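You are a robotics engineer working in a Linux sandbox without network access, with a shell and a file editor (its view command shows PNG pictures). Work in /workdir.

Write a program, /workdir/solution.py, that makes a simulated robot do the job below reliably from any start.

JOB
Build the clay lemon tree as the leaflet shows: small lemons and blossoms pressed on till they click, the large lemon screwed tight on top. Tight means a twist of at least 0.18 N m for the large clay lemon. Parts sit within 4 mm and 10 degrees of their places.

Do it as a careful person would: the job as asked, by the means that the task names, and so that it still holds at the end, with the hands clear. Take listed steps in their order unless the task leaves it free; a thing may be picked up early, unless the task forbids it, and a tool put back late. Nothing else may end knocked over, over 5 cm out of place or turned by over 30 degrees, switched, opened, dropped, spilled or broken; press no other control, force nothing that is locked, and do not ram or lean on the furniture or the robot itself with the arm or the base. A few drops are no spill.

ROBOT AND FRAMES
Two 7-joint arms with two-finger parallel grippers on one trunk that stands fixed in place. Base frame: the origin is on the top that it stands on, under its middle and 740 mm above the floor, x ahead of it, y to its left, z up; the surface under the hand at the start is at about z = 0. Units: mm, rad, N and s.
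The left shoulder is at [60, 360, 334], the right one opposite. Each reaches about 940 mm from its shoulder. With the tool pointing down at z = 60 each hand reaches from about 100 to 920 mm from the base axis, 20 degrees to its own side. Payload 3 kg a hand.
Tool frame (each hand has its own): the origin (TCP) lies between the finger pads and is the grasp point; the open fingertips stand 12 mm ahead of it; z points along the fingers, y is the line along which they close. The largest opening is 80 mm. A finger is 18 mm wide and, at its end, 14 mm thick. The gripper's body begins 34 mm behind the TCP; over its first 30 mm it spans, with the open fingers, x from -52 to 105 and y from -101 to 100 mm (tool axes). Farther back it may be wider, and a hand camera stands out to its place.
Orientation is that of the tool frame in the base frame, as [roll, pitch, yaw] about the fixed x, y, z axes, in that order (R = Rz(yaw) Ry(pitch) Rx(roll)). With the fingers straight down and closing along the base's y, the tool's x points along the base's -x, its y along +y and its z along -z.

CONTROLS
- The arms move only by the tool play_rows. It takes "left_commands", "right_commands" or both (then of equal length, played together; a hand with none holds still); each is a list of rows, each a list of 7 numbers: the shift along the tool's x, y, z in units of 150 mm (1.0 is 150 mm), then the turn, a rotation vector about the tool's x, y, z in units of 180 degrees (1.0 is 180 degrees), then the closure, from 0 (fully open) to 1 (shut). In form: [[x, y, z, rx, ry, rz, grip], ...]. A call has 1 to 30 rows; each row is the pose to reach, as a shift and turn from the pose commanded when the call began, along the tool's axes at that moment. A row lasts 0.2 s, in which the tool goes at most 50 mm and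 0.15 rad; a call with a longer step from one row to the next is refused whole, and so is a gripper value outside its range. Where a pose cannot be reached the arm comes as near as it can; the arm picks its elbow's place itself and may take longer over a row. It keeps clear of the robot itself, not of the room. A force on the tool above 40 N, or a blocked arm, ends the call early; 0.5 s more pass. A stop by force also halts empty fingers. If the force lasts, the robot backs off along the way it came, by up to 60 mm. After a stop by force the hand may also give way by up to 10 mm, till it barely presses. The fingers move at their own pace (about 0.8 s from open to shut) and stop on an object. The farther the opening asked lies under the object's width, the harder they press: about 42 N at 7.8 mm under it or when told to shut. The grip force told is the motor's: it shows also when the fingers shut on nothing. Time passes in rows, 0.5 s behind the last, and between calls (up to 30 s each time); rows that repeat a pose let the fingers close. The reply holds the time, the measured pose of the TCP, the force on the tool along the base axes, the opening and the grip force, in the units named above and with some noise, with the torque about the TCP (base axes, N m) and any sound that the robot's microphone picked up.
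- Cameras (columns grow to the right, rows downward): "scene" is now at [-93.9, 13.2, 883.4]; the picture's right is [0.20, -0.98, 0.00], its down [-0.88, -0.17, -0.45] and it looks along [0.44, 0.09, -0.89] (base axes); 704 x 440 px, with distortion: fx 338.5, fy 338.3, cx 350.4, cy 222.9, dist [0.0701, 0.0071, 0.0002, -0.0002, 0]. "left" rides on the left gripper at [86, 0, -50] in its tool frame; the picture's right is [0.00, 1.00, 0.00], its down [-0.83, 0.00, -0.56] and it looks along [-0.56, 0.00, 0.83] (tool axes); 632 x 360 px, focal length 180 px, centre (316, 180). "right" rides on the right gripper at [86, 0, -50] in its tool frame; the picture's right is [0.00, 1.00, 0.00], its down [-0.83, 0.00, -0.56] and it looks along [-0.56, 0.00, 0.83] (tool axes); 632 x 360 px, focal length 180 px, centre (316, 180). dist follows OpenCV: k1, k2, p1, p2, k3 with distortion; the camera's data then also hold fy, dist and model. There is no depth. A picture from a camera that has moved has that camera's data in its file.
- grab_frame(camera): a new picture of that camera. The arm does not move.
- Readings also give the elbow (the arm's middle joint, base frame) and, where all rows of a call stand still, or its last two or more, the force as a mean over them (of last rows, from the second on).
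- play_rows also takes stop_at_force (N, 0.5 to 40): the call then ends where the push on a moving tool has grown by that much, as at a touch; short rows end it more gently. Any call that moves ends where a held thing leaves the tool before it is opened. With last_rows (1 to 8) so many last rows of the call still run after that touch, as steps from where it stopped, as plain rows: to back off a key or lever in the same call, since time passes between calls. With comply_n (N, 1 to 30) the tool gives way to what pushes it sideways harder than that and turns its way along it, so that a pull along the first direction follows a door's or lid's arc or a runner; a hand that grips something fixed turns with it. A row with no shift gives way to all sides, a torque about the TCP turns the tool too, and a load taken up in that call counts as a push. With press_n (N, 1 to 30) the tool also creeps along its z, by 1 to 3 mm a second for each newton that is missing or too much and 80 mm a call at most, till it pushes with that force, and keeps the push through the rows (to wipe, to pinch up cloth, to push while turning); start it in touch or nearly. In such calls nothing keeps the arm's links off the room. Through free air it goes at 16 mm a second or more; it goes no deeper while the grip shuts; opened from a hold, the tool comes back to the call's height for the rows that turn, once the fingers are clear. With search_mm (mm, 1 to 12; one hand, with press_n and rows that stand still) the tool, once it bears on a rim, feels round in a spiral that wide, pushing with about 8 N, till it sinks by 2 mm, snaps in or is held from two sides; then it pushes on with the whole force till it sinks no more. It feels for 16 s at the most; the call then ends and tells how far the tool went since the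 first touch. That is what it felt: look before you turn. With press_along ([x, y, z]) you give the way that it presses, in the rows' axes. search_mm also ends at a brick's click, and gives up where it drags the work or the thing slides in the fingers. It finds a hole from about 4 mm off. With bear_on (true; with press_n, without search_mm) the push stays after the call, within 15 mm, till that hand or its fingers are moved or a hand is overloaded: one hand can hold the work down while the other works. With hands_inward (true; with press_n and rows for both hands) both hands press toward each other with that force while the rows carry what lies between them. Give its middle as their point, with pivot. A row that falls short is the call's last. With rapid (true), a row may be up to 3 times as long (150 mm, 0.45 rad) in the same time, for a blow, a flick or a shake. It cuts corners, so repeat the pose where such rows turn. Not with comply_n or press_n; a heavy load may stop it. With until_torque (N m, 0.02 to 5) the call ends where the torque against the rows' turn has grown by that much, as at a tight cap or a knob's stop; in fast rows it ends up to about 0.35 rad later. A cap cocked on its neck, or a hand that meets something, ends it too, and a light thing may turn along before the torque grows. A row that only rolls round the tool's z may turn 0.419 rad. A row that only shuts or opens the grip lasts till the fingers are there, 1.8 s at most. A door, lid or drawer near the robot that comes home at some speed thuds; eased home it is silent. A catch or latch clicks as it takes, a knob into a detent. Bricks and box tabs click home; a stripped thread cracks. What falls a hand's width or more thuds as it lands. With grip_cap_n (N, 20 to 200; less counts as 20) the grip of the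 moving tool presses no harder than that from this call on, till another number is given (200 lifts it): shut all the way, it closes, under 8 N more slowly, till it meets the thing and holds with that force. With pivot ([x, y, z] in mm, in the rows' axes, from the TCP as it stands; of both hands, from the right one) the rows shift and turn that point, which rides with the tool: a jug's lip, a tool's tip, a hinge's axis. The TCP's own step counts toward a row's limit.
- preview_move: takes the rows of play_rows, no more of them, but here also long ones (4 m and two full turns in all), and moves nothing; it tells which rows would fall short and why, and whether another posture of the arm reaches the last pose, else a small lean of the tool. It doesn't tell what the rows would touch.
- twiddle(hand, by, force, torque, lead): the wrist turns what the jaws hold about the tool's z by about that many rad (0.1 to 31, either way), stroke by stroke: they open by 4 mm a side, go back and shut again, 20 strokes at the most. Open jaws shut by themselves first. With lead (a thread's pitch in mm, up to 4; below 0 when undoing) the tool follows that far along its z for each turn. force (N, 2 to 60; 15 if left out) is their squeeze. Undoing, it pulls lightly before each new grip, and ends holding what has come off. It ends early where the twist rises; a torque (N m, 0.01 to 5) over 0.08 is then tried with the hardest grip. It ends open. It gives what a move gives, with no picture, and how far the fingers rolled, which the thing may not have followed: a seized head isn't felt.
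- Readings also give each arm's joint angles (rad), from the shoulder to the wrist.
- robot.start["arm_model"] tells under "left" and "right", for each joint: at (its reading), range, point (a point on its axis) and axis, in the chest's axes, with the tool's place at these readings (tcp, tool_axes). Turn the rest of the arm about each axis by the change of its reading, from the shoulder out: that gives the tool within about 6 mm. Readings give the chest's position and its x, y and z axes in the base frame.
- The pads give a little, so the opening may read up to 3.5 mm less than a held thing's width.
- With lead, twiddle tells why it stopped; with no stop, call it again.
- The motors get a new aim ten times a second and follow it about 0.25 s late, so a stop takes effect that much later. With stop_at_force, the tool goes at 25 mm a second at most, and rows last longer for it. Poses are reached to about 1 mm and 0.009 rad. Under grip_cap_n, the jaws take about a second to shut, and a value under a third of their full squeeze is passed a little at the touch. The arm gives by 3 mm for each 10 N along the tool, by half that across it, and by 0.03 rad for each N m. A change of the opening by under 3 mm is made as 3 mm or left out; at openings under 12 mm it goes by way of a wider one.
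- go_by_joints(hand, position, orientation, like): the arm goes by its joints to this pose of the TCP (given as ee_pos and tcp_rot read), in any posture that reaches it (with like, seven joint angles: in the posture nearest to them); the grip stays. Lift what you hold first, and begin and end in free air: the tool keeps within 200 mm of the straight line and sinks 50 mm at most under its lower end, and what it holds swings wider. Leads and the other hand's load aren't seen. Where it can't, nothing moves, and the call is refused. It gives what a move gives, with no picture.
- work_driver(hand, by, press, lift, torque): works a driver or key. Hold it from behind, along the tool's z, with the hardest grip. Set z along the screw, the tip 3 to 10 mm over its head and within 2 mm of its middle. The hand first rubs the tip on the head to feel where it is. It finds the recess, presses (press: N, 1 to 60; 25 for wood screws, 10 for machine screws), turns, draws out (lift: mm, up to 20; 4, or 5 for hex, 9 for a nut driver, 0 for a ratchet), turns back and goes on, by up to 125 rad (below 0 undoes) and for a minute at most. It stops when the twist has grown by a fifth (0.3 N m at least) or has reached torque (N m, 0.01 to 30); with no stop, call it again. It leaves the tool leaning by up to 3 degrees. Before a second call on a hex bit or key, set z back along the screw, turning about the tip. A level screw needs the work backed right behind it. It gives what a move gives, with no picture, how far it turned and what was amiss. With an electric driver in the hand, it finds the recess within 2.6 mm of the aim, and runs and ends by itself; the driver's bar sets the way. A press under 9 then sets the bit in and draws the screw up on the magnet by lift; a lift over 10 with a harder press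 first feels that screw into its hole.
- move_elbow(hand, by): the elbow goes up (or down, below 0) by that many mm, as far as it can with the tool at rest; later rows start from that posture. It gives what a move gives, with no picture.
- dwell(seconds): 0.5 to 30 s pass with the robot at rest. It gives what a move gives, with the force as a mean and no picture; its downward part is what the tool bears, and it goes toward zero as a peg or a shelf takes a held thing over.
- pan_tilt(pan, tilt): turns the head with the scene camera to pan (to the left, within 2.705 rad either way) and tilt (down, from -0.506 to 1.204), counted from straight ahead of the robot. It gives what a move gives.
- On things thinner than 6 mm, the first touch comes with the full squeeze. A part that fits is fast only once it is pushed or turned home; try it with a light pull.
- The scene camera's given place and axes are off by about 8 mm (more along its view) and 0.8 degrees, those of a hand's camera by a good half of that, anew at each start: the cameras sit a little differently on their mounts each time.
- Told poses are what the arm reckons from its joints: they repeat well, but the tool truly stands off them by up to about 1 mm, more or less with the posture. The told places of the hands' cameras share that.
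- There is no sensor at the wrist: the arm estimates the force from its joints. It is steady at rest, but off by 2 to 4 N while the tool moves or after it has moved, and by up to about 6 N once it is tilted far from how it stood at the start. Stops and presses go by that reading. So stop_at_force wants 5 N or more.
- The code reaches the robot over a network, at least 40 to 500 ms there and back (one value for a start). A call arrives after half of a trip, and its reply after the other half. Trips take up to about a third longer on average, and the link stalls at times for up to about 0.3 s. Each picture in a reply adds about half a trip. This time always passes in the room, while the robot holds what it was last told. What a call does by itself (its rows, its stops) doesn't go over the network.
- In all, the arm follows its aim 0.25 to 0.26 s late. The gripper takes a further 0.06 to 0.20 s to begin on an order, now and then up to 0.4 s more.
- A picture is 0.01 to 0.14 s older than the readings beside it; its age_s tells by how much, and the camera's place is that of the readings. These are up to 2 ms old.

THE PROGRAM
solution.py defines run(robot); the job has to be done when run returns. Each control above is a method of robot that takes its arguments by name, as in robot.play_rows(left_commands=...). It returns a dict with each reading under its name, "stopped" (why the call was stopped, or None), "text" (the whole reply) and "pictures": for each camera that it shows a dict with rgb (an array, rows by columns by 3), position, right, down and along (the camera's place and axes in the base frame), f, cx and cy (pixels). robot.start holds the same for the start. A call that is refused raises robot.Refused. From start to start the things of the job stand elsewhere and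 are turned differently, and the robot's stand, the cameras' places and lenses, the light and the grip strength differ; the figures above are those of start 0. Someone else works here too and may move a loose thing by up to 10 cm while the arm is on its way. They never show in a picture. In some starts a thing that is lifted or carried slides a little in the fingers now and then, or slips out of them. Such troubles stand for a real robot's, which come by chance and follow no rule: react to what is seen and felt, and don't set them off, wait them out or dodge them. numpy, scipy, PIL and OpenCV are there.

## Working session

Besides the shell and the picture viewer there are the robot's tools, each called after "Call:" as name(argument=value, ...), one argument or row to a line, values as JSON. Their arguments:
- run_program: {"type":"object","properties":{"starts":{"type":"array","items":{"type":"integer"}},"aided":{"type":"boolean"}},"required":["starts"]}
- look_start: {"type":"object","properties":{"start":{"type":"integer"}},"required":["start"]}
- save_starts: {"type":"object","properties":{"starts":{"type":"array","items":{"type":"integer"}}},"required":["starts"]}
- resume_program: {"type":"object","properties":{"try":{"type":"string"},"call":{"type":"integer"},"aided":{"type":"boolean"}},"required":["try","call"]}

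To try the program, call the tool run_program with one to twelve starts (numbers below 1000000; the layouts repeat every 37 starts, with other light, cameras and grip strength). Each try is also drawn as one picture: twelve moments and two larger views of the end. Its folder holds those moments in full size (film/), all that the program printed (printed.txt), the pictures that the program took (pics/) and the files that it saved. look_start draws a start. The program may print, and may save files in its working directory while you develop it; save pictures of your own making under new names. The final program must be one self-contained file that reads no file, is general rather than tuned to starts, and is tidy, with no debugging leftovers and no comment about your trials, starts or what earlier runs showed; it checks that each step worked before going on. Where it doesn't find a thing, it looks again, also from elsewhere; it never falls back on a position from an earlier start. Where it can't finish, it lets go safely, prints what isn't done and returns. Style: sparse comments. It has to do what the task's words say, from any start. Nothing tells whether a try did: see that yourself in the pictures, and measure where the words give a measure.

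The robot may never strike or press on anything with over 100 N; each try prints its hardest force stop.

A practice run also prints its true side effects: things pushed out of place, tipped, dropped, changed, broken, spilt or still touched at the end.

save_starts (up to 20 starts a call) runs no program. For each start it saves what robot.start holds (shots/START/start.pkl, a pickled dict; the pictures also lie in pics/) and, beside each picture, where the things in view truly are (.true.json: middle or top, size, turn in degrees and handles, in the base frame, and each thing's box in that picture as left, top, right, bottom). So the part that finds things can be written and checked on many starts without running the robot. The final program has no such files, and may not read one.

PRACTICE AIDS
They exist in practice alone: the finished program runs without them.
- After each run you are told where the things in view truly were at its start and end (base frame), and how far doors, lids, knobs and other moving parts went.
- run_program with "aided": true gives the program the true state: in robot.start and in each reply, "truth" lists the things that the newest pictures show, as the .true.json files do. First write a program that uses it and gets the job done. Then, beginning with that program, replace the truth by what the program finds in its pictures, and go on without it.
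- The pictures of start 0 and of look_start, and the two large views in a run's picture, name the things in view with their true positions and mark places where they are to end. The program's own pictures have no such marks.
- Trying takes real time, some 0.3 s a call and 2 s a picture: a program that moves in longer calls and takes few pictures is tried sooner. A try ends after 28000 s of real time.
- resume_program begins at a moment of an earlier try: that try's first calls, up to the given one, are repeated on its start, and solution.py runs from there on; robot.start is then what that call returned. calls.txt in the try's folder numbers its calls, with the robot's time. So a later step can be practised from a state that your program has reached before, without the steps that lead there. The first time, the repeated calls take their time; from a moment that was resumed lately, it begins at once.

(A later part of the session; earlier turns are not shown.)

```bash
cd /workdir && ls && wc -l src/*.py
```

```text
__pycache__
dev
pics
runs
shots
showtruth.py
solution.py
src
start0
   154 src/a_geom.py
    47 src/b_kin.py
   141 src/c_world.py
   302 src/d_arm.py
    63 src/e_calib.py
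   170 src/f_shapes.py
   160 src/g_fit.py
   232 src/h_plan.py
   249 src/i_find.py
   179 src/j_rig.py
   439 src/k_build.py
  2136 total
Context 4: dev/sim.py N.. = offline planning run (kinematics only; dev/lay/N.pkl real surveys, else truth); dev/ed.py has sub()/between() edit helpers. trace.py writes ckN.pkl checkpoints.
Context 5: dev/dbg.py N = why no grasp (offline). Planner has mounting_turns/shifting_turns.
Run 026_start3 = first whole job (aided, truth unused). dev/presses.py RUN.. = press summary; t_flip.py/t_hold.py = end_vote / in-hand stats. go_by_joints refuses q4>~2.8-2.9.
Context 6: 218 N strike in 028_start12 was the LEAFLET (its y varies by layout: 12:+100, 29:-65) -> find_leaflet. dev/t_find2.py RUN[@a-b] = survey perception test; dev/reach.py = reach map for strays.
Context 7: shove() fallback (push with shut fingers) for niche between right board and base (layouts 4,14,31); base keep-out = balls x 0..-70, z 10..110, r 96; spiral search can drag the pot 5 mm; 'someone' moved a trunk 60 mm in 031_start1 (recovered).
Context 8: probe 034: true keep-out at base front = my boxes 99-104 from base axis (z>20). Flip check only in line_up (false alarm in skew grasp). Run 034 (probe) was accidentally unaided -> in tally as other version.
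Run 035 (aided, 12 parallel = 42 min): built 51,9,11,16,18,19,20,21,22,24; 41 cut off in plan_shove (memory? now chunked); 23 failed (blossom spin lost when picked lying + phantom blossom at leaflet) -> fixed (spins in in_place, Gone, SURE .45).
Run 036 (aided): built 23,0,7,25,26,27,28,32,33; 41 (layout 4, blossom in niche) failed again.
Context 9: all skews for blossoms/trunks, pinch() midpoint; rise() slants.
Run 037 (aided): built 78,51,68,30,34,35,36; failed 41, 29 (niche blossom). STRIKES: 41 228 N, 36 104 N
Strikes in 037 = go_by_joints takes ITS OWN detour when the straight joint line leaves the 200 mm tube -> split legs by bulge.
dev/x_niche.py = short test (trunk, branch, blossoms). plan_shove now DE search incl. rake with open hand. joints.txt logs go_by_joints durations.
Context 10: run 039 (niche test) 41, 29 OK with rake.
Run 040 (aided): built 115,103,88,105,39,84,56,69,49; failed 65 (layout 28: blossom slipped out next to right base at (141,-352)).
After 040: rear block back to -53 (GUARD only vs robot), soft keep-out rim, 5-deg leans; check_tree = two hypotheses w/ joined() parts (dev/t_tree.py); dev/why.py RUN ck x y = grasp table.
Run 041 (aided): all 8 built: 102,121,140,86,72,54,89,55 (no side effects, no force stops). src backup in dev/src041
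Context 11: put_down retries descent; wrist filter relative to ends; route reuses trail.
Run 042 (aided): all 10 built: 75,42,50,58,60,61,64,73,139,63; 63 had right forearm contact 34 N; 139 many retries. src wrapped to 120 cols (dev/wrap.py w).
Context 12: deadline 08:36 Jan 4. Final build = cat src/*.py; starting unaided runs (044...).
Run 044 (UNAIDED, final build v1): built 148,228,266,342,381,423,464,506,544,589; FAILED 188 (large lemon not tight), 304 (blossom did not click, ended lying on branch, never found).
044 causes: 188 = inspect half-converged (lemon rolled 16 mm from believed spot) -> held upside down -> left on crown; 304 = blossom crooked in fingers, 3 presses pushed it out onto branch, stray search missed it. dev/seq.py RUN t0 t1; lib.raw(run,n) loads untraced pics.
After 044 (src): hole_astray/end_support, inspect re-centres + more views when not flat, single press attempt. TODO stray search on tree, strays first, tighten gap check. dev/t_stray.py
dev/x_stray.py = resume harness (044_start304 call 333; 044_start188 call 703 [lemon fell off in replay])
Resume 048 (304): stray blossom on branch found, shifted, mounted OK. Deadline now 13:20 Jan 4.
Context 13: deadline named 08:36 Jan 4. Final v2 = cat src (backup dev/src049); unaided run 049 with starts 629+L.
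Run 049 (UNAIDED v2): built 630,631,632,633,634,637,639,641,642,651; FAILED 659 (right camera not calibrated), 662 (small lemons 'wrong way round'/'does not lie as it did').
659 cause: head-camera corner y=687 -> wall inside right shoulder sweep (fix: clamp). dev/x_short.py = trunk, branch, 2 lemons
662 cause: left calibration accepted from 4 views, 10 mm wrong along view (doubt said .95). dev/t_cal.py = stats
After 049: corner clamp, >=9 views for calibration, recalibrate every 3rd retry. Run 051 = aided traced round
Run 051 (aided, 2 sweeps/arm): built 659,662,681,684,687,690,693; CUT OFF at first survey 680,683,685,689,694 (peak RSS 600-670 MB each; memory suspected). 690: large lemon 3x 'does not lie as it did'
oom_kill=5 confirmed: 12 programs share 4 GB -> keep peak RSS < 300 MB
After 051: calibrate has height gating + 12 iterations (err .32 rms), uint8 colour maps, survey uses 7 views/arm -> 262 MB. dev/t_measure.py RUN
```

```bash
cd /workdir && cat src/a_geom.py src/b_kin.py src/c_world.py
```

```text
"""Builds the clay lemon tree with two arms, guided by the hand cameras."""
import contextlib
import itertools
import warnings
from dataclasses import dataclass, field, replace

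import cv2
import numpy as np
from scipy import ndimage
from scipy.optimize import differential_evolution
from scipy.sparse.csgraph import dijkstra
from scipy.spatial.transform import Rotation

X, Y, Z = np.eye(3)
DOWN = np.diag([-1.0, 1.0, -1.0])
deg = np.radians
warnings.filterwarnings('ignore', 'Gimbal lock')


class Trouble(Exception):
    """A step did not work; it may be tried again."""


class NoWay(Trouble):
    """A move could not be planned; nothing was touched."""


class Gone(Trouble):
    """A part is not where it was believed to be."""


# ---------------------------------------------------------------- geometry

def unit(v):
    v = np.asarray(v, float)
    return v / np.maximum(np.linalg.norm(v, axis=-1, keepdims=True), 1e-12)


def norm(v):
    return np.sqrt(np.einsum('...i,...i', v, v))


def turn(v):
    return Rotation.from_rotvec(v).as_matrix()


def turn_of(R):
    return Rotation.from_matrix(R).as_rotvec()


def angle(a, b):
    return np.arccos(np.clip(unit(a) @ unit(b), -1, 1))


def heading(a):
    return np.array([np.cos(a), np.sin(a), 0.0])


def swing(a, b):
    """The shortest turn that takes direction a to b."""
    n = np.cross(a, b)
    if norm(n) < 1e-9:
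        n = np.cross(a, X if abs(a[0]) < 0.9 else Y)
    return turn(unit(n) * angle(a, b))


def tool_axes(yaw, lean=0.0):
    """Fingers down, the camera towards yaw + pi; a positive lean tips the wrist towards yaw."""
    return turn(Z * yaw) @ turn(Y * lean) @ DOWN


class Pose:
    def __init__(self, p=(0, 0, 0), R=None):
        self.p = np.array(p, float)
        self.R = np.eye(3) if R is None else np.array(R, float)

    def __matmul__(self, other):
        if isinstance(other, Pose):
            return Pose(self.p + self.R @ other.p, self.R @ other.R)
        return np.asarray(other, float) @ self.R.T + self.p

    def inv(self):
        return Pose(-self.R.T @ self.p, self.R.T)

    def moved(self, shift):
        return Pose(self.p + shift, self.R)

    def turned(self, rotvec, about=None):
        about = self.p if about is None else about
        R = turn(rotvec)
        return Pose(about + R @ (self.p - about), R @ self.R)

    @property
    def axis(self):
        return self.R[:, 2]

    @property
    def yaw(self):
        return np.arctan2(self.R[1, 0], self.R[0, 0])


def level_frame(pose):
    """The same axis and origin, spun so that y is level."""
    across = np.cross(Z, pose.axis)
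    y = unit(across) if norm(across) > 0.05 else unit(Y - pose.axis * pose.axis[1])
    return Pose(pose.p, np.column_stack([np.cross(y, pose.axis), y, pose.axis]))


class View:
    """A picture with the pose of its camera (x right, y down, z along)."""

    def __init__(self, picture):
        self.rgb = np.ascontiguousarray(picture['rgb'][..., :3])
        self.f, self.centre = picture['f'], np.array([picture['cx'], picture['cy']], float) - 0.5
        if 'dist' in picture:
            K = np.array([[self.f, 0, self.centre[0]], [0, picture.get('fy', self.f), self.centre[1]], [0, 0, 1]])
            square = K.copy()
            square[1, 1] = self.f
            self.rgb = cv2.undistort(self.rgb, K, np.array(picture['dist'], float), None, square)
        axes = np.column_stack([picture[k] for k in ('right', 'down', 'along')])
        self.told = Pose(picture['position'], Rotation.from_matrix(axes).as_matrix())
        self.smooth = cv2.GaussianBlur(self.rgb.astype(np.float32), (0, 0), 0.5)
        self.size = np.array(self.rgb.shape[1::-1])
        self.fingers, self.screens = [], []
        self.adjust(Pose(), np.ones(3))

    def adjust(self, correction, balance):
        self.pose, self.balance, self.maps = self.told @ correction, balance, {}
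        self.cover = np.full(self.rgb.shape[:2], np.inf, np.float32)
        for points in self.fingers:
            self.screen(points, 0.0)
        for points in self.screens:
            self.screen(points)

    def screen(self, points, depth=None):
        """Marks what lies behind the convex body with these corners as hidden."""
        depths = self.depth(points)
        if depths.min() > 5:
            mask = np.zeros(self.cover.shape, np.uint8)
            cv2.fillConvexPoly(mask, cv2.convexHull(np.int32(np.round(self.project(points)))), 1)
            np.minimum(self.cover, depths.mean() if depth is None else depth, self.cover, where=mask > 0)

    def depth(self, points):
        return (np.asarray(points) - self.pose.p) @ self.pose.axis

    def project(self, points):
        c = (np.asarray(points) - self.pose.p) @ self.pose.R
        return c[..., :2] / np.maximum(c[..., 2:], 1e-3) * self.f + self.centre

    def sees(self, points, pixels=None, margin=5):
        pixels = self.project(points) if pixels is None else pixels
        inside = np.all((pixels >= margin) & (pixels <= self.size - 1 - margin), -1)
        at = np.clip(pixels + 0.5, 0, self.size - 1).astype(int)
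        return inside & (self.depth(points) < self.cover[at[..., 1], at[..., 0]])

# ---------------------------------------------------------------- kinematics

class Chain:
    """Forward and inverse kinematics of one arm, for many postures at once."""

    def __init__(self, model, chest):
        self.at = np.array(model['at'])
        self.low, self.high = np.array(model['range']).T
        self.points = chest @ np.array(model['point'])
        self.axes = unit(np.array(model['axis']) @ chest.R.T)
        self.tool = chest @ Pose(model['tcp'], Rotation.from_matrix(np.array(model['tool_axes']).T).as_matrix())
        self.skew = np.array([np.cross(np.eye(3), a) for a in self.axes])

    def forward(self, q):
        """Tool places and axes, and the joints' points and axes."""
        change = np.atleast_2d(q) - self.at
        R, p = np.tile(np.eye(3), (len(change), 1, 1)), np.zeros((len(change), 3))
        points, axes = [], []
        for i, K in enumerate(self.skew):
            points.append(R @ self.points[i] + p)
            axes.append(R @ self.axes[i])
            a = change[:, i, None, None]
            R = R @ (np.eye(3) + np.sin(a) * K + (1 - np.cos(a)) * (K @ K))
            p = points[-1] - R @ self.points[i]
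        return R @ self.tool.p + p, R @ self.tool.R, np.stack(points, 1), np.stack(axes, 1)

    def inverse(self, p, R, seed, steps=40):
        """Postures near the seeds that keep off the joint limits, and which of them reach their pose."""
        q = np.array(seed, float)
        low, high = self.low + 0.06, self.high - 0.06
        for step in range(steps + 1):
            at, axes_now, points, axes = self.forward(q)
            error = np.hstack([(p - at) / 300, turn_of(R @ axes_now.transpose(0, 2, 1))])
            if step == steps:
                break
            J = np.concatenate([np.cross(axes, at[:, None] - points) / 300, axes], 2)
            inverse = J @ np.linalg.inv(J.transpose(0, 2, 1) @ J + 1e-3 * np.eye(6))
            relief = 0.4 * (np.maximum(low + 0.3 - q, 0) - np.maximum(q - high + 0.3, 0)) * (step < steps - 6)
            change = relief + np.einsum('nij,nj->ni', inverse, error - np.einsum('nij,ni->nj', J, relief))
            change *= np.minimum(1, 0.4 / np.maximum(np.abs(change).max(1, keepdims=True), 1e-9))
            q = np.clip(q + change, low, high)
        return q, norm(error) < 3e-3

    def slack(self, q):
        return np.minimum(q - self.low, self.high - q).min(-1)


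# ---------------------------------------------------------------- room and clearances

BOARD_TOP, POT_HALF, POT_TOP, ROD_TOP = 9.0, 55.0, 60.0, 200.0
LEAFLET_WIDTH = 436.0
CORNERS = np.array(list(itertools.product((-1, 1), repeat=3)))
NO_BALLS = np.zeros((0, 4))


def balls(points, radius):
    points = np.reshape(points, (-1, 3))
    return np.column_stack([points, np.broadcast_to(radius, len(points))])


def chain_of_balls(a, b, radius, spacing=None):
    count = int(np.ceil(norm(np.subtract(b, a)) / (spacing or radius))) + 1
    return balls(np.linspace(a, b, count), radius)


def place_balls(pose, local):
    return balls(pose @ local[:, :3], local[:, 3])


def ball_corners(ball):
    return ball[:3] + ball[3] * unit([c for c in itertools.product((-1, 0, 1), repeat=3) if any(c)])


def box_distance(points, half):
    d = [np.abs(points[..., k]) - np.asarray(half)[..., k] for k in range(3)]
    return np.sqrt(sum(np.maximum(c, 0) ** 2 for c in d)) + np.minimum(np.maximum(np.maximum(d[0], d[1]), d[2]), 0)


def hand_boxes(gap):
    """Middles, half sizes and roundings of boxes that cover a hand, in its tool frame."""
    palm = [(-20, 20, -101, 101, -52, -34, 2), (-26, 26, -101, 101, -77, -48, 2), (-32, 32, -101, 101, -104, -72, 6),
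            (-53, -26, -17, 17, -85, -47, 4), (-11, 11, -gap / 2, gap / 2, -36, -28, 1)]
    camera = [(75, 113, -15, 15, -87, -47, 12), (28, 58, -6, 6, -104, -78, 5), (52, 84, -6, 6, -92, -64, 5)]
    wrist = [(-30, 30, -92, 92, -148, -100, 15), (-50, 50, -50, 50, -305, -92, 40)]
    boxes = palm + camera + wrist
    for inner, outer, back, front, wide in ((0, 14.5, -9, 12, 9), (4, 21, -18, -7, 10), (8, 28, -36, -16, 11)):
        boxes += [(-wide, wide, gap / 2 + inner, gap / 2 + outer, back, front, 1),
                  (-wide, wide, -gap / 2 - outer, -gap / 2 - inner, back, front, 1)]
    boxes = np.array(boxes, float)
    low, high, rounding = boxes[:, 0:6:2], boxes[:, 1:6:2], boxes[:, 6]
    return (low + high) / 2, (high - low) / 2 - rounding[:, None], rounding


def box_gaps(p, R, gap, obstacles):
    """Least distance between the hand at each pose and the balls."""
    middles, halves, rounding = map(np.float32, hand_boxes(gap))
    least = np.full(len(p), 1e3)
    obstacles = obstacles[norm(obstacles[:, :3] - p.mean(0)) - obstacles[:, 3] < norm(p - p.mean(0)).max() + 340]
    local = np.float32((obstacles[None, :, :3] - p[:, None]) @ R)
    near = box_distance(local - (30, 0, -140), (90, 105, 165)) - obstacles[:, 3] < 30
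    poses, which = np.nonzero(near)
    d = box_distance(local[poses, which][:, None] - middles, halves) - rounding
    np.minimum.at(least, poses, d.min(1) - obstacles[which, 3])
    return least


class Room:
    """What stands still: the tiled top with its near left corner, the walls, the leaflet, the boards and the pot."""

    def __init__(self):
        self.corner = np.array([-150.0, 650.0, 0.0])
        self.leaflet = (-600.0, 600.0)
        self.boards = []
        self.pot = None

    def floor(self, points):
        """Height of the table or of a board under these points."""
        z = np.zeros(np.shape(points)[:-1])
        for board in self.boards:
            z[np.all(np.abs(board.pose.inv() @ points)[..., :2] < board.shape.half[:2], -1)] = BOARD_TOP
        return z

    def wall_distance(self, points):
        x, y, z = np.moveaxis(points - self.corner, -1, 0)
        window = np.hypot(np.maximum(757 - x, 0), np.maximum(195 - z, 0))
        leaflet = np.maximum.reduce([(588 - x) * 0.86 + z * 0.51, z - 270, self.leaflet[0] - points[..., 1],
                                     points[..., 1] - self.leaflet[1]]) - 3
        counter = np.maximum(-40 - y, z - 150)
        shelf = np.maximum.reduce([-80 - y, 500 - x, 330 - z])
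        door = np.hypot(np.maximum(x + 90, 0), np.maximum(y + 1065, 0))
        return np.minimum.reduce([778 - x, y + 1182, window, leaflet, counter, shelf, door])

    def distance(self, points):
        d = np.minimum(self.wall_distance(points), points[..., 2])
        for board in self.boards:
            d = np.minimum(d, box_distance(board.pose.inv() @ points, board.shape.half))
        if self.pot:
            d = np.minimum(d, box_distance(self.pot.pose.inv() @ points, (POT_HALF, POT_HALF, POT_TOP)))
        return d

    def edges(self):
        """Balls along the rod, the pegs and the edges that could reach between the corners of the hand."""
        leaflet = [chain_of_balls(self.corner * X + (590, y, 0), self.corner * X + (750, y, 262), 12)
                   for y in self.leaflet]
        return np.vstack(leaflet + [part.balls for part in self.boards + [self.pot] if part])

    def hand_gaps(self, p, R, gap, obstacles, load=NO_BALLS):
        """Least distance of the hand, and of its load, from the room and the obstacles at each pose."""
        if len(p) > 100:
            return np.concatenate([self.hand_gaps(p[k:k + 100], R[k:k + 100], gap, obstacles, load)
                                   for k in range(0, len(p), 100)])
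        middles, halves, rounding = hand_boxes(gap)
        corners = balls(middles[:, None] + CORNERS * halves[:, None], np.repeat(rounding, 8))
        corners = np.vstack([corners, load])
        points = corners[:, :3] @ R.transpose(0, 2, 1) + p[:, None]
        least = np.minimum((self.distance(points) - corners[:, 3]).min(1), box_gaps(p, R, gap, obstacles))
        if len(load):
            least = np.minimum(least, ball_gaps(points[:, -len(load):], load[:, 3], obstacles))
        return least


def ball_gaps(points, radii, obstacles):
    """Least distance between each set of balls and the obstacles."""
    if len(points) > 1 and points.size > 5000:
        return np.concatenate([ball_gaps(half, radii, obstacles) for half in np.array_split(points, 2)])
    low, high = points.min((0, 1)) - radii.max() - 40, points.max((0, 1)) + radii.max() + 40
    obstacles = obstacles[np.all((obstacles[:, :3] + obstacles[:, 3:] > low)
                                 & (obstacles[:, :3] - obstacles[:, 3:] < high), 1)]
    if not len(obstacles):
        return np.full(len(points), 1e3)
    squares = (points ** 2).sum(-1)[..., None] + (obstacles[:, :3] ** 2).sum(-1) - 2 * points @ obstacles[:, :3].T
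    return (np.sqrt(np.maximum(squares, 0)) - radii[:, None] - obstacles[:, 3]).min((1, 2))


LINK_RADII = np.array([58] * 4 + [64] * 3 + [58] * 3 + [60, 58] + [42, 38] + [56, 54])
ELBOW, FOREARM = 7, 12


def link_points(points, axes, side):
    """Middles of balls that cover the shoulder, the upper arm, the elbow, the forearm and the wrist."""
    shoulder, bend, elbow, wrist = points[:, 1], points[:, 2], points[:, 3], points[:, 5]
    upper = [shoulder + axes[:, 1] * k for k in (-72, -30, 30, 72)]
    upper += [shoulder + (bend - shoulder) * k for k in (0.35, 0.6, 0.85)]
    root = wrist - axes[:, 4] * np.einsum('ni,ni->n', wrist - elbow, axes[:, 4])[:, None]
    fore = [root + (wrist - root) * k - axes[:, 5] * side * out
            for k, out in ((0.2, 0), (0.42, 8), (0.62, 50), (0.8, 82), (1, 0), (1, 76))]
    return np.stack(upper + [elbow + axes[:, 3] * k for k in (-54, 0, 54)] + fore, 1)
```

```bash
cd /workdir && (/usr/bin/time -v python dev/sim.py 28 > /tmp/sim28.txt 2>&1 &) ; cat src/d_arm.py src/e_calib.py
```

```text
# ---------------------------------------------------------------- an arm

OPEN = 80.0
REST = np.array([0, -0.7, 0, 1.85, 0, 1.95, -0.4])
# Points just behind the hand that the robot also keeps clear of itself.
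GUARD = balls(list(itertools.product([-58], (-17, 0, 17), (-45, -85))), 0)

# Searches for a way: the clearance, the spread and number of further random postures, and the paths to try.
SEARCHES = [(22, 0, 0, 40), (22, 0.4, 70, 100), (22, 0.8, 250, 240),
            (14, 0.2, 150, 190), (9, 0.4, 220, 240), (7, 0, 0, 200)]


def shortest_path(lengths, free, tries):
    """The shortest path from node 0 to node 1; its edges are checked only when they are needed."""
    checked = set()
    for _ in range(tries):
        before, path = dijkstra(lengths, indices=0, return_predecessors=True)[1], [1]
        while path[0] > 0:
            path.insert(0, before[path[0]])
        if path[0] < 0:
            break
        for a, b in zip(path, path[1:]):
            if (a, b) not in checked and not free(a, b):
                lengths[a, b] = lengths[b, a] = 0
                break
            checked.add((a, b))
        else:
            return path


class Arm:
    def __init__(self, rig, name):
        self.rig, self.name = rig, name
        start = rig.robot.start
        self.chain = Chain(start['arm_model'][name], Pose(start['chest position'], np.array(start['chest axes']).T))
        self.shoulder = self.chain.points[0]
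        self.side = np.sign(self.shoulder[1])
        self.closure = 1 - min(self.gap / OPEN, 1) if self.gap < 78 else 0.0
        self.correction, self.balance = Pose(), np.ones(3)
        self.mount = self.pose.inv() @ View(start['pictures'][name]).told
        self.held, self.width, self.heard = None, 0.0, ''
        self.failed, self.refused, self.trail = [], [], []
        self.column = self.column_balls()
        self.resting = self.body(REST)

    def reading(self, key):
        return self.rig.state[f'{self.name}_{key}']

    @property
    def pose(self):
        return Pose(self.reading('ee_pos'), Rotation.from_euler('xyz', self.reading('tcp_rot')).as_matrix())

    @property
    def q(self):
        return np.array(self.reading('joint angles'))

    @property
    def gap(self):
        return self.reading('finger_gap')

    @property
    def other(self):
        return self.rig.arms[self.rig.arms[0] is self]

    @property
    def load(self):
        return self.held.balls if self.held else NO_BALLS

    @property
    def parked(self):
        return np.abs(self.q - REST).max() < 0.2

    def distrust(self, tool):
        """The cost of a tool pose for being like one that has failed."""
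        distances = [max(norm(tool.p - t.p) / 15, norm(turn_of(tool.R @ t.R.T)) / 0.35)
                     for t in self.failed if norm(tool.p - t.p) < 15]
        return sum(np.inf if k < 0.3 else 4.0 for k in distances if k < 1)

    def look(self):
        self.still()
        view = View(self.rig.robot.grab_frame(camera=self.name)['pictures'][self.name])
        view.fingers = hand_screens(self.pose, self.gap)
        view.screens = [ball_corners(ball) for arm in self.rig.arms for ball in arm.links()]
        if self.rig.room.pot:
            view.screens.append(self.rig.room.pot.pose @ POT_BODY)
        view.adjust(self.correction, self.balance)
        return view

    def aim(self, target, distance, yaw, lean):
        """The tool pose from which the camera sees the target in the middle of its picture."""
        R = tool_axes(yaw, lean)
        return Pose(target - R @ (self.mount.p + self.mount.axis * distance), R)

    # clearances

    def column_balls(self):
        """Balls that cover what the hand must keep off on the robot's own stand."""
        foot = self.shoulder * (X + Y)
        base = [chain_of_balls(foot + (x, 0, 10), foot + (x, 0, 135), radius, 21)
                for x, radius in ((0, 99), (-35, 96), (-70, 96))]
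        return np.vstack([chain_of_balls(foot + Z * 130, self.shoulder, 60, 25), *base, balls(foot + Z * 35, 104),
                          chain_of_balls((15, 0, 20), (15, 0, 70), 55, 25),
                          chain_of_balls((-10, 0, 90), (-60, 0, 800), 42, 35),
                          balls((-90, 0, 880), 110),
                          *(chain_of_balls((x, 0, 40), (x - 50, 0, 760), 42, 120) for x in (-130, -250))])

    def links(self, q=None):
        points, axes = self.chain.forward(self.q if q is None else q)[2:]
        stand = chain_of_balls(self.shoulder * (X + Y) + Z * 20, self.shoulder, 62, 45)
        return np.vstack([balls(link_points(points, axes, self.side)[0], LINK_RADII), stand])

    def body(self, q):
        p, R = self.chain.forward(q)[:2]
        hand = [(0, y, -75, 48) for y in (-70, 0, 70)] + [(0, y, -10, 30) for y in (-35, 35)] + [(92, 0, -67, 25)]
        hand += [(0, 0, z, 55) for z in (-130, -190, -250)]
        return np.vstack([self.links(q), place_balls(Pose(p[0], R[0]), np.array(hand))])

    def link_gaps(self, q, obstacles):
        """Least distance of the arm's links from the room, the obstacles and the robot itself."""
        links = link_points(*self.chain.forward(q)[2:], self.side)
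        least = np.minimum((self.rig.room.distance(links) - LINK_RADII).min(1), ball_gaps(links, LINK_RADII, obstacles))
        least = np.minimum(least, ball_gaps(links, LINK_RADII, np.vstack([self.other.resting, self.other.column])) - 10)
        for posture in self.refused:
            least[np.abs(q - posture)[:, :6].max(1) < min(0.2, np.abs(self.q - posture)[:6].max() - 0.02)] = -np.inf
        return np.minimum(least, ball_gaps(links[:, FOREARM:], LINK_RADII[FOREARM:], self.column) - 5)

    def hand_gaps(self, p, R, gap, obstacles, load=NO_BALLS):
        """The zone that the robot guards around itself is known only roughly, so its rim counts as a tight fit."""
        other_stand = chain_of_balls(self.other.shoulder * (X + Y) + Z * 200, self.other.shoulder, 88, 25)
        zone = np.vstack([self.column, self.other.column, self.other.resting + (0, 0, 0, 6), other_stand])
        outer = np.vstack([GUARD, load])
        own = np.minimum(box_gaps(p, R, gap, zone),
                         ball_gaps(p[:, None] + outer[:, :3] @ R.transpose(0, 2, 1), outer[:, 3], zone))
        return np.minimum(np.interp(own, (-100, -6, 0, 1000), (-93, 1, 2, 1002)),
                          self.rig.room.hand_gaps(p, R, gap, obstacles, load))

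    def gaps(self, q, obstacles):
        p, R = self.chain.forward(q)[:2]
        return np.minimum(self.hand_gaps(p, R, self.gap, obstacles, self.load), self.link_gaps(q, obstacles))

    def postures(self, ways, obstacles):
        """For each way, a list of tool poses, the best posture at its first pose and that posture's cost."""
        p, R = np.array([[t.p for t in way] for way in ways]), np.array([[t.R for t in way] for way in ways])
        bearing = -self.side * np.arctan2(*(p[:, 0] - self.shoulder).T[1::-1])
        swivels = [(s, r) for s in (-1.5, -0.7, 0, 0.7, 1.5) for r in (-2.7, -0.8, 1.1)]
        seeds = np.array([[self.q] + [(b + s, -0.3, -s * 0.8, 2.3, 0, 1.1, r) for s, r in swivels] for b in bearing])
        q = np.clip(seeds.reshape(-1, 7), self.chain.low + 0.1, self.chain.high - 0.1)
        cost, first = np.zeros(len(q)), None
        for k in range(p.shape[1]):
            before = q
            places, axes = np.repeat(p[:, k], seeds.shape[1], 0), np.repeat(R[:, k], seeds.shape[1], 0)
            q, reached = self.chain.inverse(places, axes, q, 12 if k else 40)
            first = first if k else q
            cost[~reached | (k > 0) & (np.abs(q - before).max(1) > 1.0)] = np.inf
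            live = np.isfinite(cost)
            if not live.any():
                break
            room = self.link_gaps(q[live], obstacles)
            strain = 12 * np.maximum(0.4 - self.chain.slack(q[live]), 0) + 0.06 * np.maximum(50 - room, 0)
            strain += 6 * np.maximum(0.3 - np.abs(q[live, 5] - np.pi), 0)
            strain += 4 * np.maximum(0.9 - q[live, 3], 0) + 15 * np.maximum(q[live, 3] - 2.72, 0)
            cost[live] = np.where(room < 12, np.inf, np.maximum(cost[live], strain))
        cost += 0.15 * norm((first - self.q) * (1, 1, 1, 1, 1, 1, 0.5))
        cost += 0.3 * np.abs(first[:, 2]) + 0.2 * np.abs(first[:, 4])
        cost, first = cost.reshape(len(ways), -1), first.reshape(len(ways), -1, 7)
        best = cost.argmin(1)
        return first[np.arange(len(ways)), best], cost.min(1)

    # moves

    def rows(self, target, step=45.0):
        now = self.pose
        shift, spin = now.R.T @ (target.p - now.p), turn_of(now.R.T @ target.R)
        count = int(max(1, np.ceil(norm(shift) / step), np.ceil(norm(spin) / 0.14)))
        return [[*(shift * k / count / 150).tolist(), *(spin * k / count / np.pi).tolist(), self.closure]
                for k in range(1, count + 1)]

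    def call(self, control, **arguments):
        reply = self.rig.call(control, **arguments)
        self.heard += reply['text']
        return reply

    def play(self, rows, **options):
        return self.call('play_rows', **{self.name + '_commands': rows}, **options)

    def still(self, count=1, **options):
        return self.play([[0, 0, 0, 0, 0, 0, self.closure]] * count, **options)

    def line(self, target, step=45.0, within=2.5, **options):
        """Goes straight to the target; tells why it was stopped, if it was."""
        for _ in range(4):
            stopped = self.play(self.rows(target, step)[:30], **options)['stopped']
            if stopped or norm(self.pose.p - target.p) < within:
                return stopped
        if norm(self.pose.p - target.p) > 2.5:
            raise Trouble(f'the {self.name} arm fell short')

    def rise(self, height, **options):
        """Goes up; near an arm's base, it slants away from that as much as it has to."""
        away = min(((self.pose.p - arm.shoulder) * (X + Y) for arm in self.rig.arms), key=norm)
        slants = (6, height / 2, height * 1.5) if norm(away) < 200 else (0,)
        *steep, last = [self.pose.moved(Z * height + unit(away) * slant) for slant in slants]
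        return self.line(next(filter(self.can_follow, steep), last), 16, **options)

    def push(self, direction, force, rows, **options):
        return self.still(rows, press_n=force, press_along=(self.pose.R.T @ direction).tolist(), **options)

    def can_follow(self, target):
        rows = self.rows(target, max(10.0, norm(target.p - self.pose.p) / 29))
        return 'fall short' not in self.rig.robot.preview_move(**{self.name + '_commands': rows[:30]})['text']

    def set_gap(self, gap, **options):
        self.closure = float(np.clip(1 - gap / OPEN, 0, 1))
        return self.still(**options)

    def route(self, goal, obstacles):
        """Postures from here to the goal, joined by free straight lines of the joints."""
        ends = np.array([self.q, goal])
        end_gaps = self.gaps(ends, obstacles)

        def clear(q):
            near_ends = (end_gaps + 1.8 * room * np.abs(q[:, None] - ends).max(2)).min(1) - 3
            return self.gaps(q, obstacles) > np.minimum(room, near_ends)

        def free(a, b):
            q = np.linspace(graph[a], graph[b], int(np.abs(graph[b] - graph[a]).max() * 440 / room) + 3)
            return clear(q[2::5]).all() and clear(q).all()

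        def outreach(q):
            wrist = self.chain.forward(q)[2][:, 5] - self.shoulder
            return np.column_stack([wrist[:, 0], norm(wrist[:, :2])])

        def usable(q):
            return q[(self.chain.forward(q)[0][:, 2] < 620) & np.all(outreach(q) > least_outreach, 1)]

        least_outreach = np.minimum((-20, 140), outreach(ends).min(0) - 20)
        seeds = np.repeat([ends[0], ends.mean(0), goal], 4, 0)
        p, R = self.chain.forward(seeds)[:2]
        lifts = np.tile([35, 80, 140, 220], 3)[:, None]
        inward = unit(((330, self.side * 150, 0) - p) * (X + Y)) * (lifts - 35) * 0.3
        lifted = np.vstack([self.chain.inverse(p + Z * lifts + inward, R, seeds, 12)[0], REST])
        nodes = known = np.vstack([REST, usable(np.vstack([lifted, *self.trail[-12:]]))])
        for room, spread, count, tries in SEARCHES:
            random = self.rig.random.normal(self.rig.random.choice(lifted, count), spread)
            random = np.clip(random, self.chain.low + 0.2, self.chain.high - 0.2)
            nodes = np.vstack([nodes, usable(random)]) if count else known
            graph = np.vstack([ends, nodes[clear(nodes)]])
            path = shortest_path(norm(graph[:, None] - graph) ** (1 + 0.5 * (room < 20)) + 0.4, free, tries)
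            if path:
                self.trail.extend(graph[path[:-1]])
                return list(graph[path[1:]])
        raise NoWay(f'no free way for the {self.name} arm')

    def swing_to(self, q, target=None, splits=2):
        """Goes straight by the joints, in legs that give no cause for a detour, and tells whether it got there."""
        p, R = self.chain.forward(np.linspace(self.q, q, 13))[:2]
        if norm(p - np.linspace(p[0], p[-1], 13)).max() > 120 or p[:, 2].min() < min(p[0, 2], p[-1, 2]) - 30:
            return self.swing_to((self.q + q) / 2, None, splits) and self.swing_to(q, target, splits)
        target = target or Pose(p[-1], R[-1])
        try:
            reply = self.rig.call('go_by_joints', hand=self.name, position=target.p.tolist(), like=q.tolist(),
                                  orientation=Rotation.from_matrix(target.R).as_euler('xyz').tolist())
        except NoWay:
            if splits:
                return self.swing_to((self.q + q) / 2, None, splits - 1) and self.swing_to(q, target, splits - 1)
            if np.abs(q - REST).max() > 0.4:
                self.refused.append(q)
            return False
        if reply['stopped']:
            raise Trouble(f'move stopped: {reply["stopped"]}')
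        return norm(self.links() - self.links(q))[ELBOW:].max() < 25

    def go_round(self, q, target=None):
        way = self.route(q, self.rig.obstacles())
        return all(self.swing_to(via) for via in way[:-1]) and self.swing_to(q, target)

    def travel(self, target, q=None, then=None):
        """Parks the other arm and goes to the target by a free way, in a posture from which it can go on."""
        self.other.park()
        for attempt in range(3):
            if q is None or attempt:
                (q,), (cost,) = self.postures([[target, then or target]], self.rig.obstacles())
                if not np.isfinite(cost):
                    break
            if self.go_round(q, target):
                return
        raise NoWay(f'the {self.name} arm cannot reach {target.p.round()}')

    def park(self):
        if not self.parked and not any(self.go_round(REST) for _ in range(4)):
            raise NoWay(f'the {self.name} arm cannot be parked')

    def approach(self, option):
        """Goes to the option's approach pose, if it can go on from there; a failed option is not chosen again."""
        self.failed.append(option.tool)
        with contextlib.suppress(NoWay):
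            self.travel(option.above, option.q, option.tool)
            if not option.way.any() or self.can_follow(option.tool):
                self.failed.pop()
                return True
        return False

# ---------------------------------------------------------------- hand cameras

def hand_screens(tool, gap):
    """Corners of the parts of a hand that stand in its own camera's picture."""
    middles, halves, rounding = hand_boxes(gap)
    fingers = [middles[i] + CORNERS * (halves[i] + rounding[i] + 0.4) for i in range(-6, 0)]
    return [tool @ corners for corners in fingers + [brick((0, -101, -40), (20, 101, -33))]]


def features(view):
    grey = cv2.cvtColor(view.rgb, cv2.COLOR_RGB2GRAY)
    grey = cv2.normalize(cv2.GaussianBlur(grey, (0, 0), 0.5), None, 0, 255, cv2.NORM_MINMAX)
    sift = cv2.SIFT_create(1500, contrastThreshold=0.015, enable_precise_upscale=True)
    points, looks = sift.detectAndCompute(grey, cv2.erode(np.uint8(view.cover > 0), np.ones((21, 21), np.uint8)))
    if looks is None or len(points) < 2:
        return np.zeros((0, 2)), None
    return np.array([k.pt for k in points]), np.sqrt(looks / looks.sum(1, keepdims=True))


def calibrate(views):
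    """How the camera truly sits on its mount, from the same spots seen in several pictures."""
    found = [features(v) for v in views]
    first, second, rays = [], [], []
    for i, j in itertools.combinations([k for k, f in enumerate(found) if f[1] is not None], 2):
        for best, rival in cv2.BFMatcher().knnMatch(found[i][1], found[j][1], k=2):
            if best.distance < 0.8 * rival.distance:
                first.append(i)
                second.append(j)
                rays.append([(*(found[k][0][n] - views[k].centre) / views[k].f, 1)
                             for k, n in ((i, best.queryIdx), (j, best.trainIdx))])
    if len(rays) < 60:
        raise Trouble('too few spots to calibrate the camera')
    first, second, rays = np.array(first), np.array(second), np.array(rays)
    spread = np.concatenate([[0.01] * 3, [5.0] * 3, np.tile([0.0008] * 3 + [0.35] * 3, len(views))])

    def meetings(x):
        """By how many pixels the two rays of each spot miss each other, and at what height they meet."""
        shifts = (x * spread).reshape(-1, 6)
        mount, *own = [Pose(s[3:], turn(s[:3])) for s in shifts]
        poses = [v.told @ mount @ o for v, o in zip(views, own)]
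        p, R = np.array([c.p for c in poses]), np.array([c.R for c in poses])
        a, b = np.einsum('nij,nj->ni', R[first], rays[:, 0]), np.einsum('nij,nj->ni', R[second], rays[:, 1])
        base, normal = p[second] - p[first], np.cross(a, b)
        slope_a = np.einsum('nij,ni->nj', R[first], np.cross(b, base))[:, :2]
        slope_b = np.einsum('nij,ni->nj', R[second], np.cross(base, a))[:, :2]
        depth = (np.cross(base, b) * normal).sum(1) / (norm(normal) ** 2 + 1e-12)
        return ((base * normal).sum(1) / np.hypot(norm(slope_a), norm(slope_b)) * views[0].f,
                np.where(depth > 80, p[first, 2] + depth * a[:, 2], -np.inf))

    x = np.zeros(len(spread))
    for gate in (10, 6, 4, 3, 2, 1.5, 1.2, 1, 0.8, 0.8, 0.8, 0.8):
        miss, height = meetings(x)
        likely = (np.abs(miss) < 2 * gate) & (height > -5 - 3 * gate)
        weight = likely / np.sqrt(1 + (3 * miss / gate) ** 2) / max(gate / 2, 0.6)
        J = np.column_stack([(meetings(x + d)[0] - miss) / 0.01 * weight for d in np.eye(len(x)) * 0.01])
        x -= np.linalg.solve(J.T @ J + np.eye(len(x)), J.T @ (miss * weight) + x)
    doubt = np.sqrt(np.diag(np.linalg.inv(J.T @ J + np.eye(len(x))))) * spread
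    if np.sum(likely & (np.abs(miss) < 0.8)) < 50:
        raise Trouble('the pictures do not agree on the camera')
    shift = (x * spread)[:6]
    return Pose(shift[3:], turn(shift[:3])), doubt[3:6].max()
```

```bash
cd /workdir && cat src/j_rig.py
```

```text
# ---------------------------------------------------------------- keeping track of the table

SURVEY = [((480, 270), 420, 0, 0), ((300, 250), 350, 0, 25), ((330, 100), 410, 60, 0),
          ((350, 200), 390, -80, 10), ((200, 130), 400, -170, 5), ((180, 160), 380, -25, 50)]


class Rig:
    def __init__(self, robot):
        self.robot, self.state = robot, dict(robot.start)
        self.room = Room()
        self.loose, self.tree = [], []
        self.arms = [Arm(self, 'left'), Arm(self, 'right')]
        self.random = np.random.default_rng(1)

    def call(self, name, **arguments):
        try:
            reply = getattr(self.robot, name)(**arguments)
        except self.robot.Refused as refusal:
            raise NoWay(f'refused: {refusal}') from refusal
        self.state.update(reply)
        return reply

    def obstacles(self, but=None):
        return np.vstack([self.room.edges()] + [part.balls for part in self.loose + self.tree if part is not but])

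    def overview(self):
        """Parks both arms and finds the room and the pot roughly, with the head's camera."""
        for arm in self.arms:
            arm.set_gap(OPEN)
            arm.line(Pose((400, arm.side * max(200, abs(arm.pose.p[1])), max(420, arm.pose.p[2])), DOWN))
        for arm in self.arms:
            arm.park()
        self.call('pan_tilt', pan=0.0, tilt=1.15)
        view = View(self.robot.grab_frame(camera='scene')['pictures']['scene'])
        view.adjust(Pose(), white_balance([view]))
        # The robot stands on the top and clear of the wall, whatever this rough measure says.
        self.room.corner = np.minimum(find_corner([view]) + (-20, 10, 0), (-70, 655, 0))
        self.room.pot = find_pot([view])

    def sweep(self, arm, vary):
        """Pictures of the arm's half of the table; with vary, from other places."""
        views = []
        arm.set_gap(OPEN)
        for (x, y), distance, yaw, lean in SURVEY:
            dx, dy, further, around = vary * self.random.uniform((-90, -90, -110, -40), (60, 150, 0, 40))
            target = np.array([x + dx, arm.side * (y + dy), 0])
            for rise in (0, 50, 100):
                tool = arm.aim(target, distance + further + rise, arm.side * deg(yaw + around), deg(lean))
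                if arm.hand_gaps(tool.p[None], tool.R[None], OPEN, self.obstacles())[0] > 30:
                    with contextlib.suppress(NoWay):
                        arm.travel(tool)
                        views.append(arm.look())
                    break
        return views

    def calibrated_sweep(self, arm):
        """Calibrates the arm's camera on at least two sweeps, and gives enough of their pictures for a survey."""
        views = self.sweep(arm, False)
        for _ in range(5):
            views += self.sweep(arm, True)
            with contextlib.suppress(Trouble):
                correction, doubt = calibrate(views)
                if len(views) > 8 and doubt < 0.9:
                    arm.correction, arm.balance = correction, white_balance(views)
                    for view in views:
                        view.adjust(arm.correction, arm.balance)
                    return views[:7]
        raise Trouble(f'the {arm.name} camera could not be calibrated')

    def measure(self):
        views = [view for arm in self.arms[::-1] for view in self.calibrated_sweep(arm)]
        self.room.corner = find_corner(views)
        self.room.leaflet = find_leaflet(views, self.room)
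        self.survey(views)

    def survey(self, views=None):
        """Finds the pot, the boards and the parts that are not on the tree yet."""
        found, last_seen = [], self.loose
        for attempt in range(4):
            views = views or [view for arm in sorted(self.arms, key=lambda a: a.parked)
                              for view in self.sweep(arm, attempt > 0)]
            if not views:
                raise NoWay('no arm can be brought over the table')
            if not attempt:
                self.locate_pot(views)
                self.room.boards = [board for board in find_boards(views, self.room) if board.score > 0.15]
            for view, part in itertools.product(views, self.tree):
                for _, points in part.shape.pieces:
                    view.screen(part.pose @ points)
            found, views = find_parts(views, self.room, self.tree, found, last_seen), None
            self.loose = found + [part for part in last_seen if not any(overlap(part, p) for p in found)]
            if sum(part.score > SURE for part in found) + len(self.tree) == sum(KIT.values()):
                break
        self.loose = found
        for part in [part for part in found if part.score < SURE]:
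            try:
                self.inspect(part)
            except Gone:
                self.loose.remove(part)
        self.search_tree()

    def search_tree(self):
        """Looks on the tree for the small parts that were not found on the table."""
        for shape in lacking(self.loose + self.tree):
            if not shape.pegs:
                top = max([POT_TOP] + [part.centre[2] for part in self.tree if part.shape.pegs])
                views = self.close_views(self.room.pot.pose.p + Z * top, 5)
                stray = find_stray(shape, views, self.room.pot, self.tree)
                if stray.score > 0.37 and not any(overlap(stray, other) for other in self.loose + self.tree):
                    self.loose.append(stray)

    def locate_pot(self, views):
        near = fit(self.room.pot, views, (8, 8, 0.5), 0.002, 0.2, (10, 7, 4, 2, 1.5), self.tree)
        pot = max(near, find_pot(views, self.tree), key=lambda p: p.score + 0.1 * (p is near))
        if pot.score < 0.15:
            raise Trouble('the pot was not found')
        quarters = np.round((self.room.pot.pose.yaw - pot.pose.yaw) / QUARTERS[1])
        move_together([self.room.pot] + self.tree, pot.pose @ Pose(R=turn(Z * quarters * QUARTERS[1])))

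    def close_views(self, target, count=2, earlier=()):
        views = list(earlier)
        for _ in range(count + 3):
            option = plan_view(self.arms, target, self.obstacles(), views)
            if option is not NOTHING and option.arm.approach(option):
                views.append(option.arm.look())
            if option is NOTHING or len(views) == count:
                break
        return views

    def inspect(self, part):
        """Measures a loose part and its neighbours from close by, till it is clear how it lies."""
        for arm in self.arms:
            if arm.gap < 70:
                arm.set_gap(OPEN)
        others, views, seen = [other for other in self.loose + self.tree if other is not part], [], part
        for count in (2, 3, 4):
            views, before = self.close_views(seen.centre, count, views), seen
            if not views:
                return
            seen = refit(before, views, others)
            seen = settle(seen, views, self.room, nearby(seen, others))
            if seen.score < 0.3 or any(overlap(seen, other) for other in others):
                raise Gone(f'the {part.shape.name} is not where it was')
            steady = norm(seen.centre - before.centre) < 5 and np.abs(deg(part.shape.tilts) - seen.tilt).min() < 0.03
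            ends_known = end_support(seen, views) > (0.9 if part.shape in LEMONS and seen.lies else -1)
            if len(views) > 1 and steady and ends_known:
                break
        part.pose, part.score = seen.pose, seen.score
        for other in self.loose:
            if other is not part and norm(other.centre - part.centre) < 70:
                seen = fit(other, views, 2, 0.1, 0.2, (3, 2), [part])
                other.pose = seen.pose if seen.score > 0.4 else other.pose

    def crowding(self, spots, part):
        """The cost of having the part at each of the spots."""
        room = np.minimum(ball_gaps(spots[:, None] + Z * 15, np.zeros(1), self.obstacles(part)),
                          self.room.wall_distance(spots + Z * 60) - 40)
        room -= part.shape.half[0]
        from_rod = norm((spots - self.room.pot.pose.p)[:, :2])
        from_arms = np.min([norm((spots - arm.shoulder)[:, :2]) for arm in self.arms], 0)
        cost = np.maximum(50 - room, 0) / 8 + np.maximum(240 - from_rod, 0) / 15 + np.maximum(280 - from_arms, 0) / 30
        cost += np.maximum(160 - from_arms, 0) / 5 + np.maximum(200 - self.room.wall_distance(spots + Z * 160), 0) / 60
        return np.where((room > 8) & (spots[:, 0] > self.room.corner[0] + 120), cost, np.inf)

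    def free_spots(self, part):
        """Open, flat places away from the tree, the nearest first."""
        spots = GRID[::5, ::5].reshape(-1, 3)
        spots = spots[(spots[:, 0] > 150) & (spots[:, 0] < 480) & (np.abs(spots[:, 1]) < 420)]
        spots = spots + Z * self.room.floor(spots)[:, None]
        ring = lathe([(part.shape.half[0] + 14, 0)], sides=12)
        flat = np.all(self.room.floor(spots[:, None] + ring) == spots[:, 2:], 1)
        cost = np.where(flat, self.crowding(spots, part) + norm(spots - part.centre) / 400
                        + self.random.uniform(0, 0.5, len(spots)), np.inf)
        chosen = []
        while len(chosen) < 4 and np.isfinite(cost.min()):
            chosen.append((spots[cost.argmin()], cost.min()))
            cost[norm(spots - chosen[-1][0]) < 90] = np.inf
        return chosen
```

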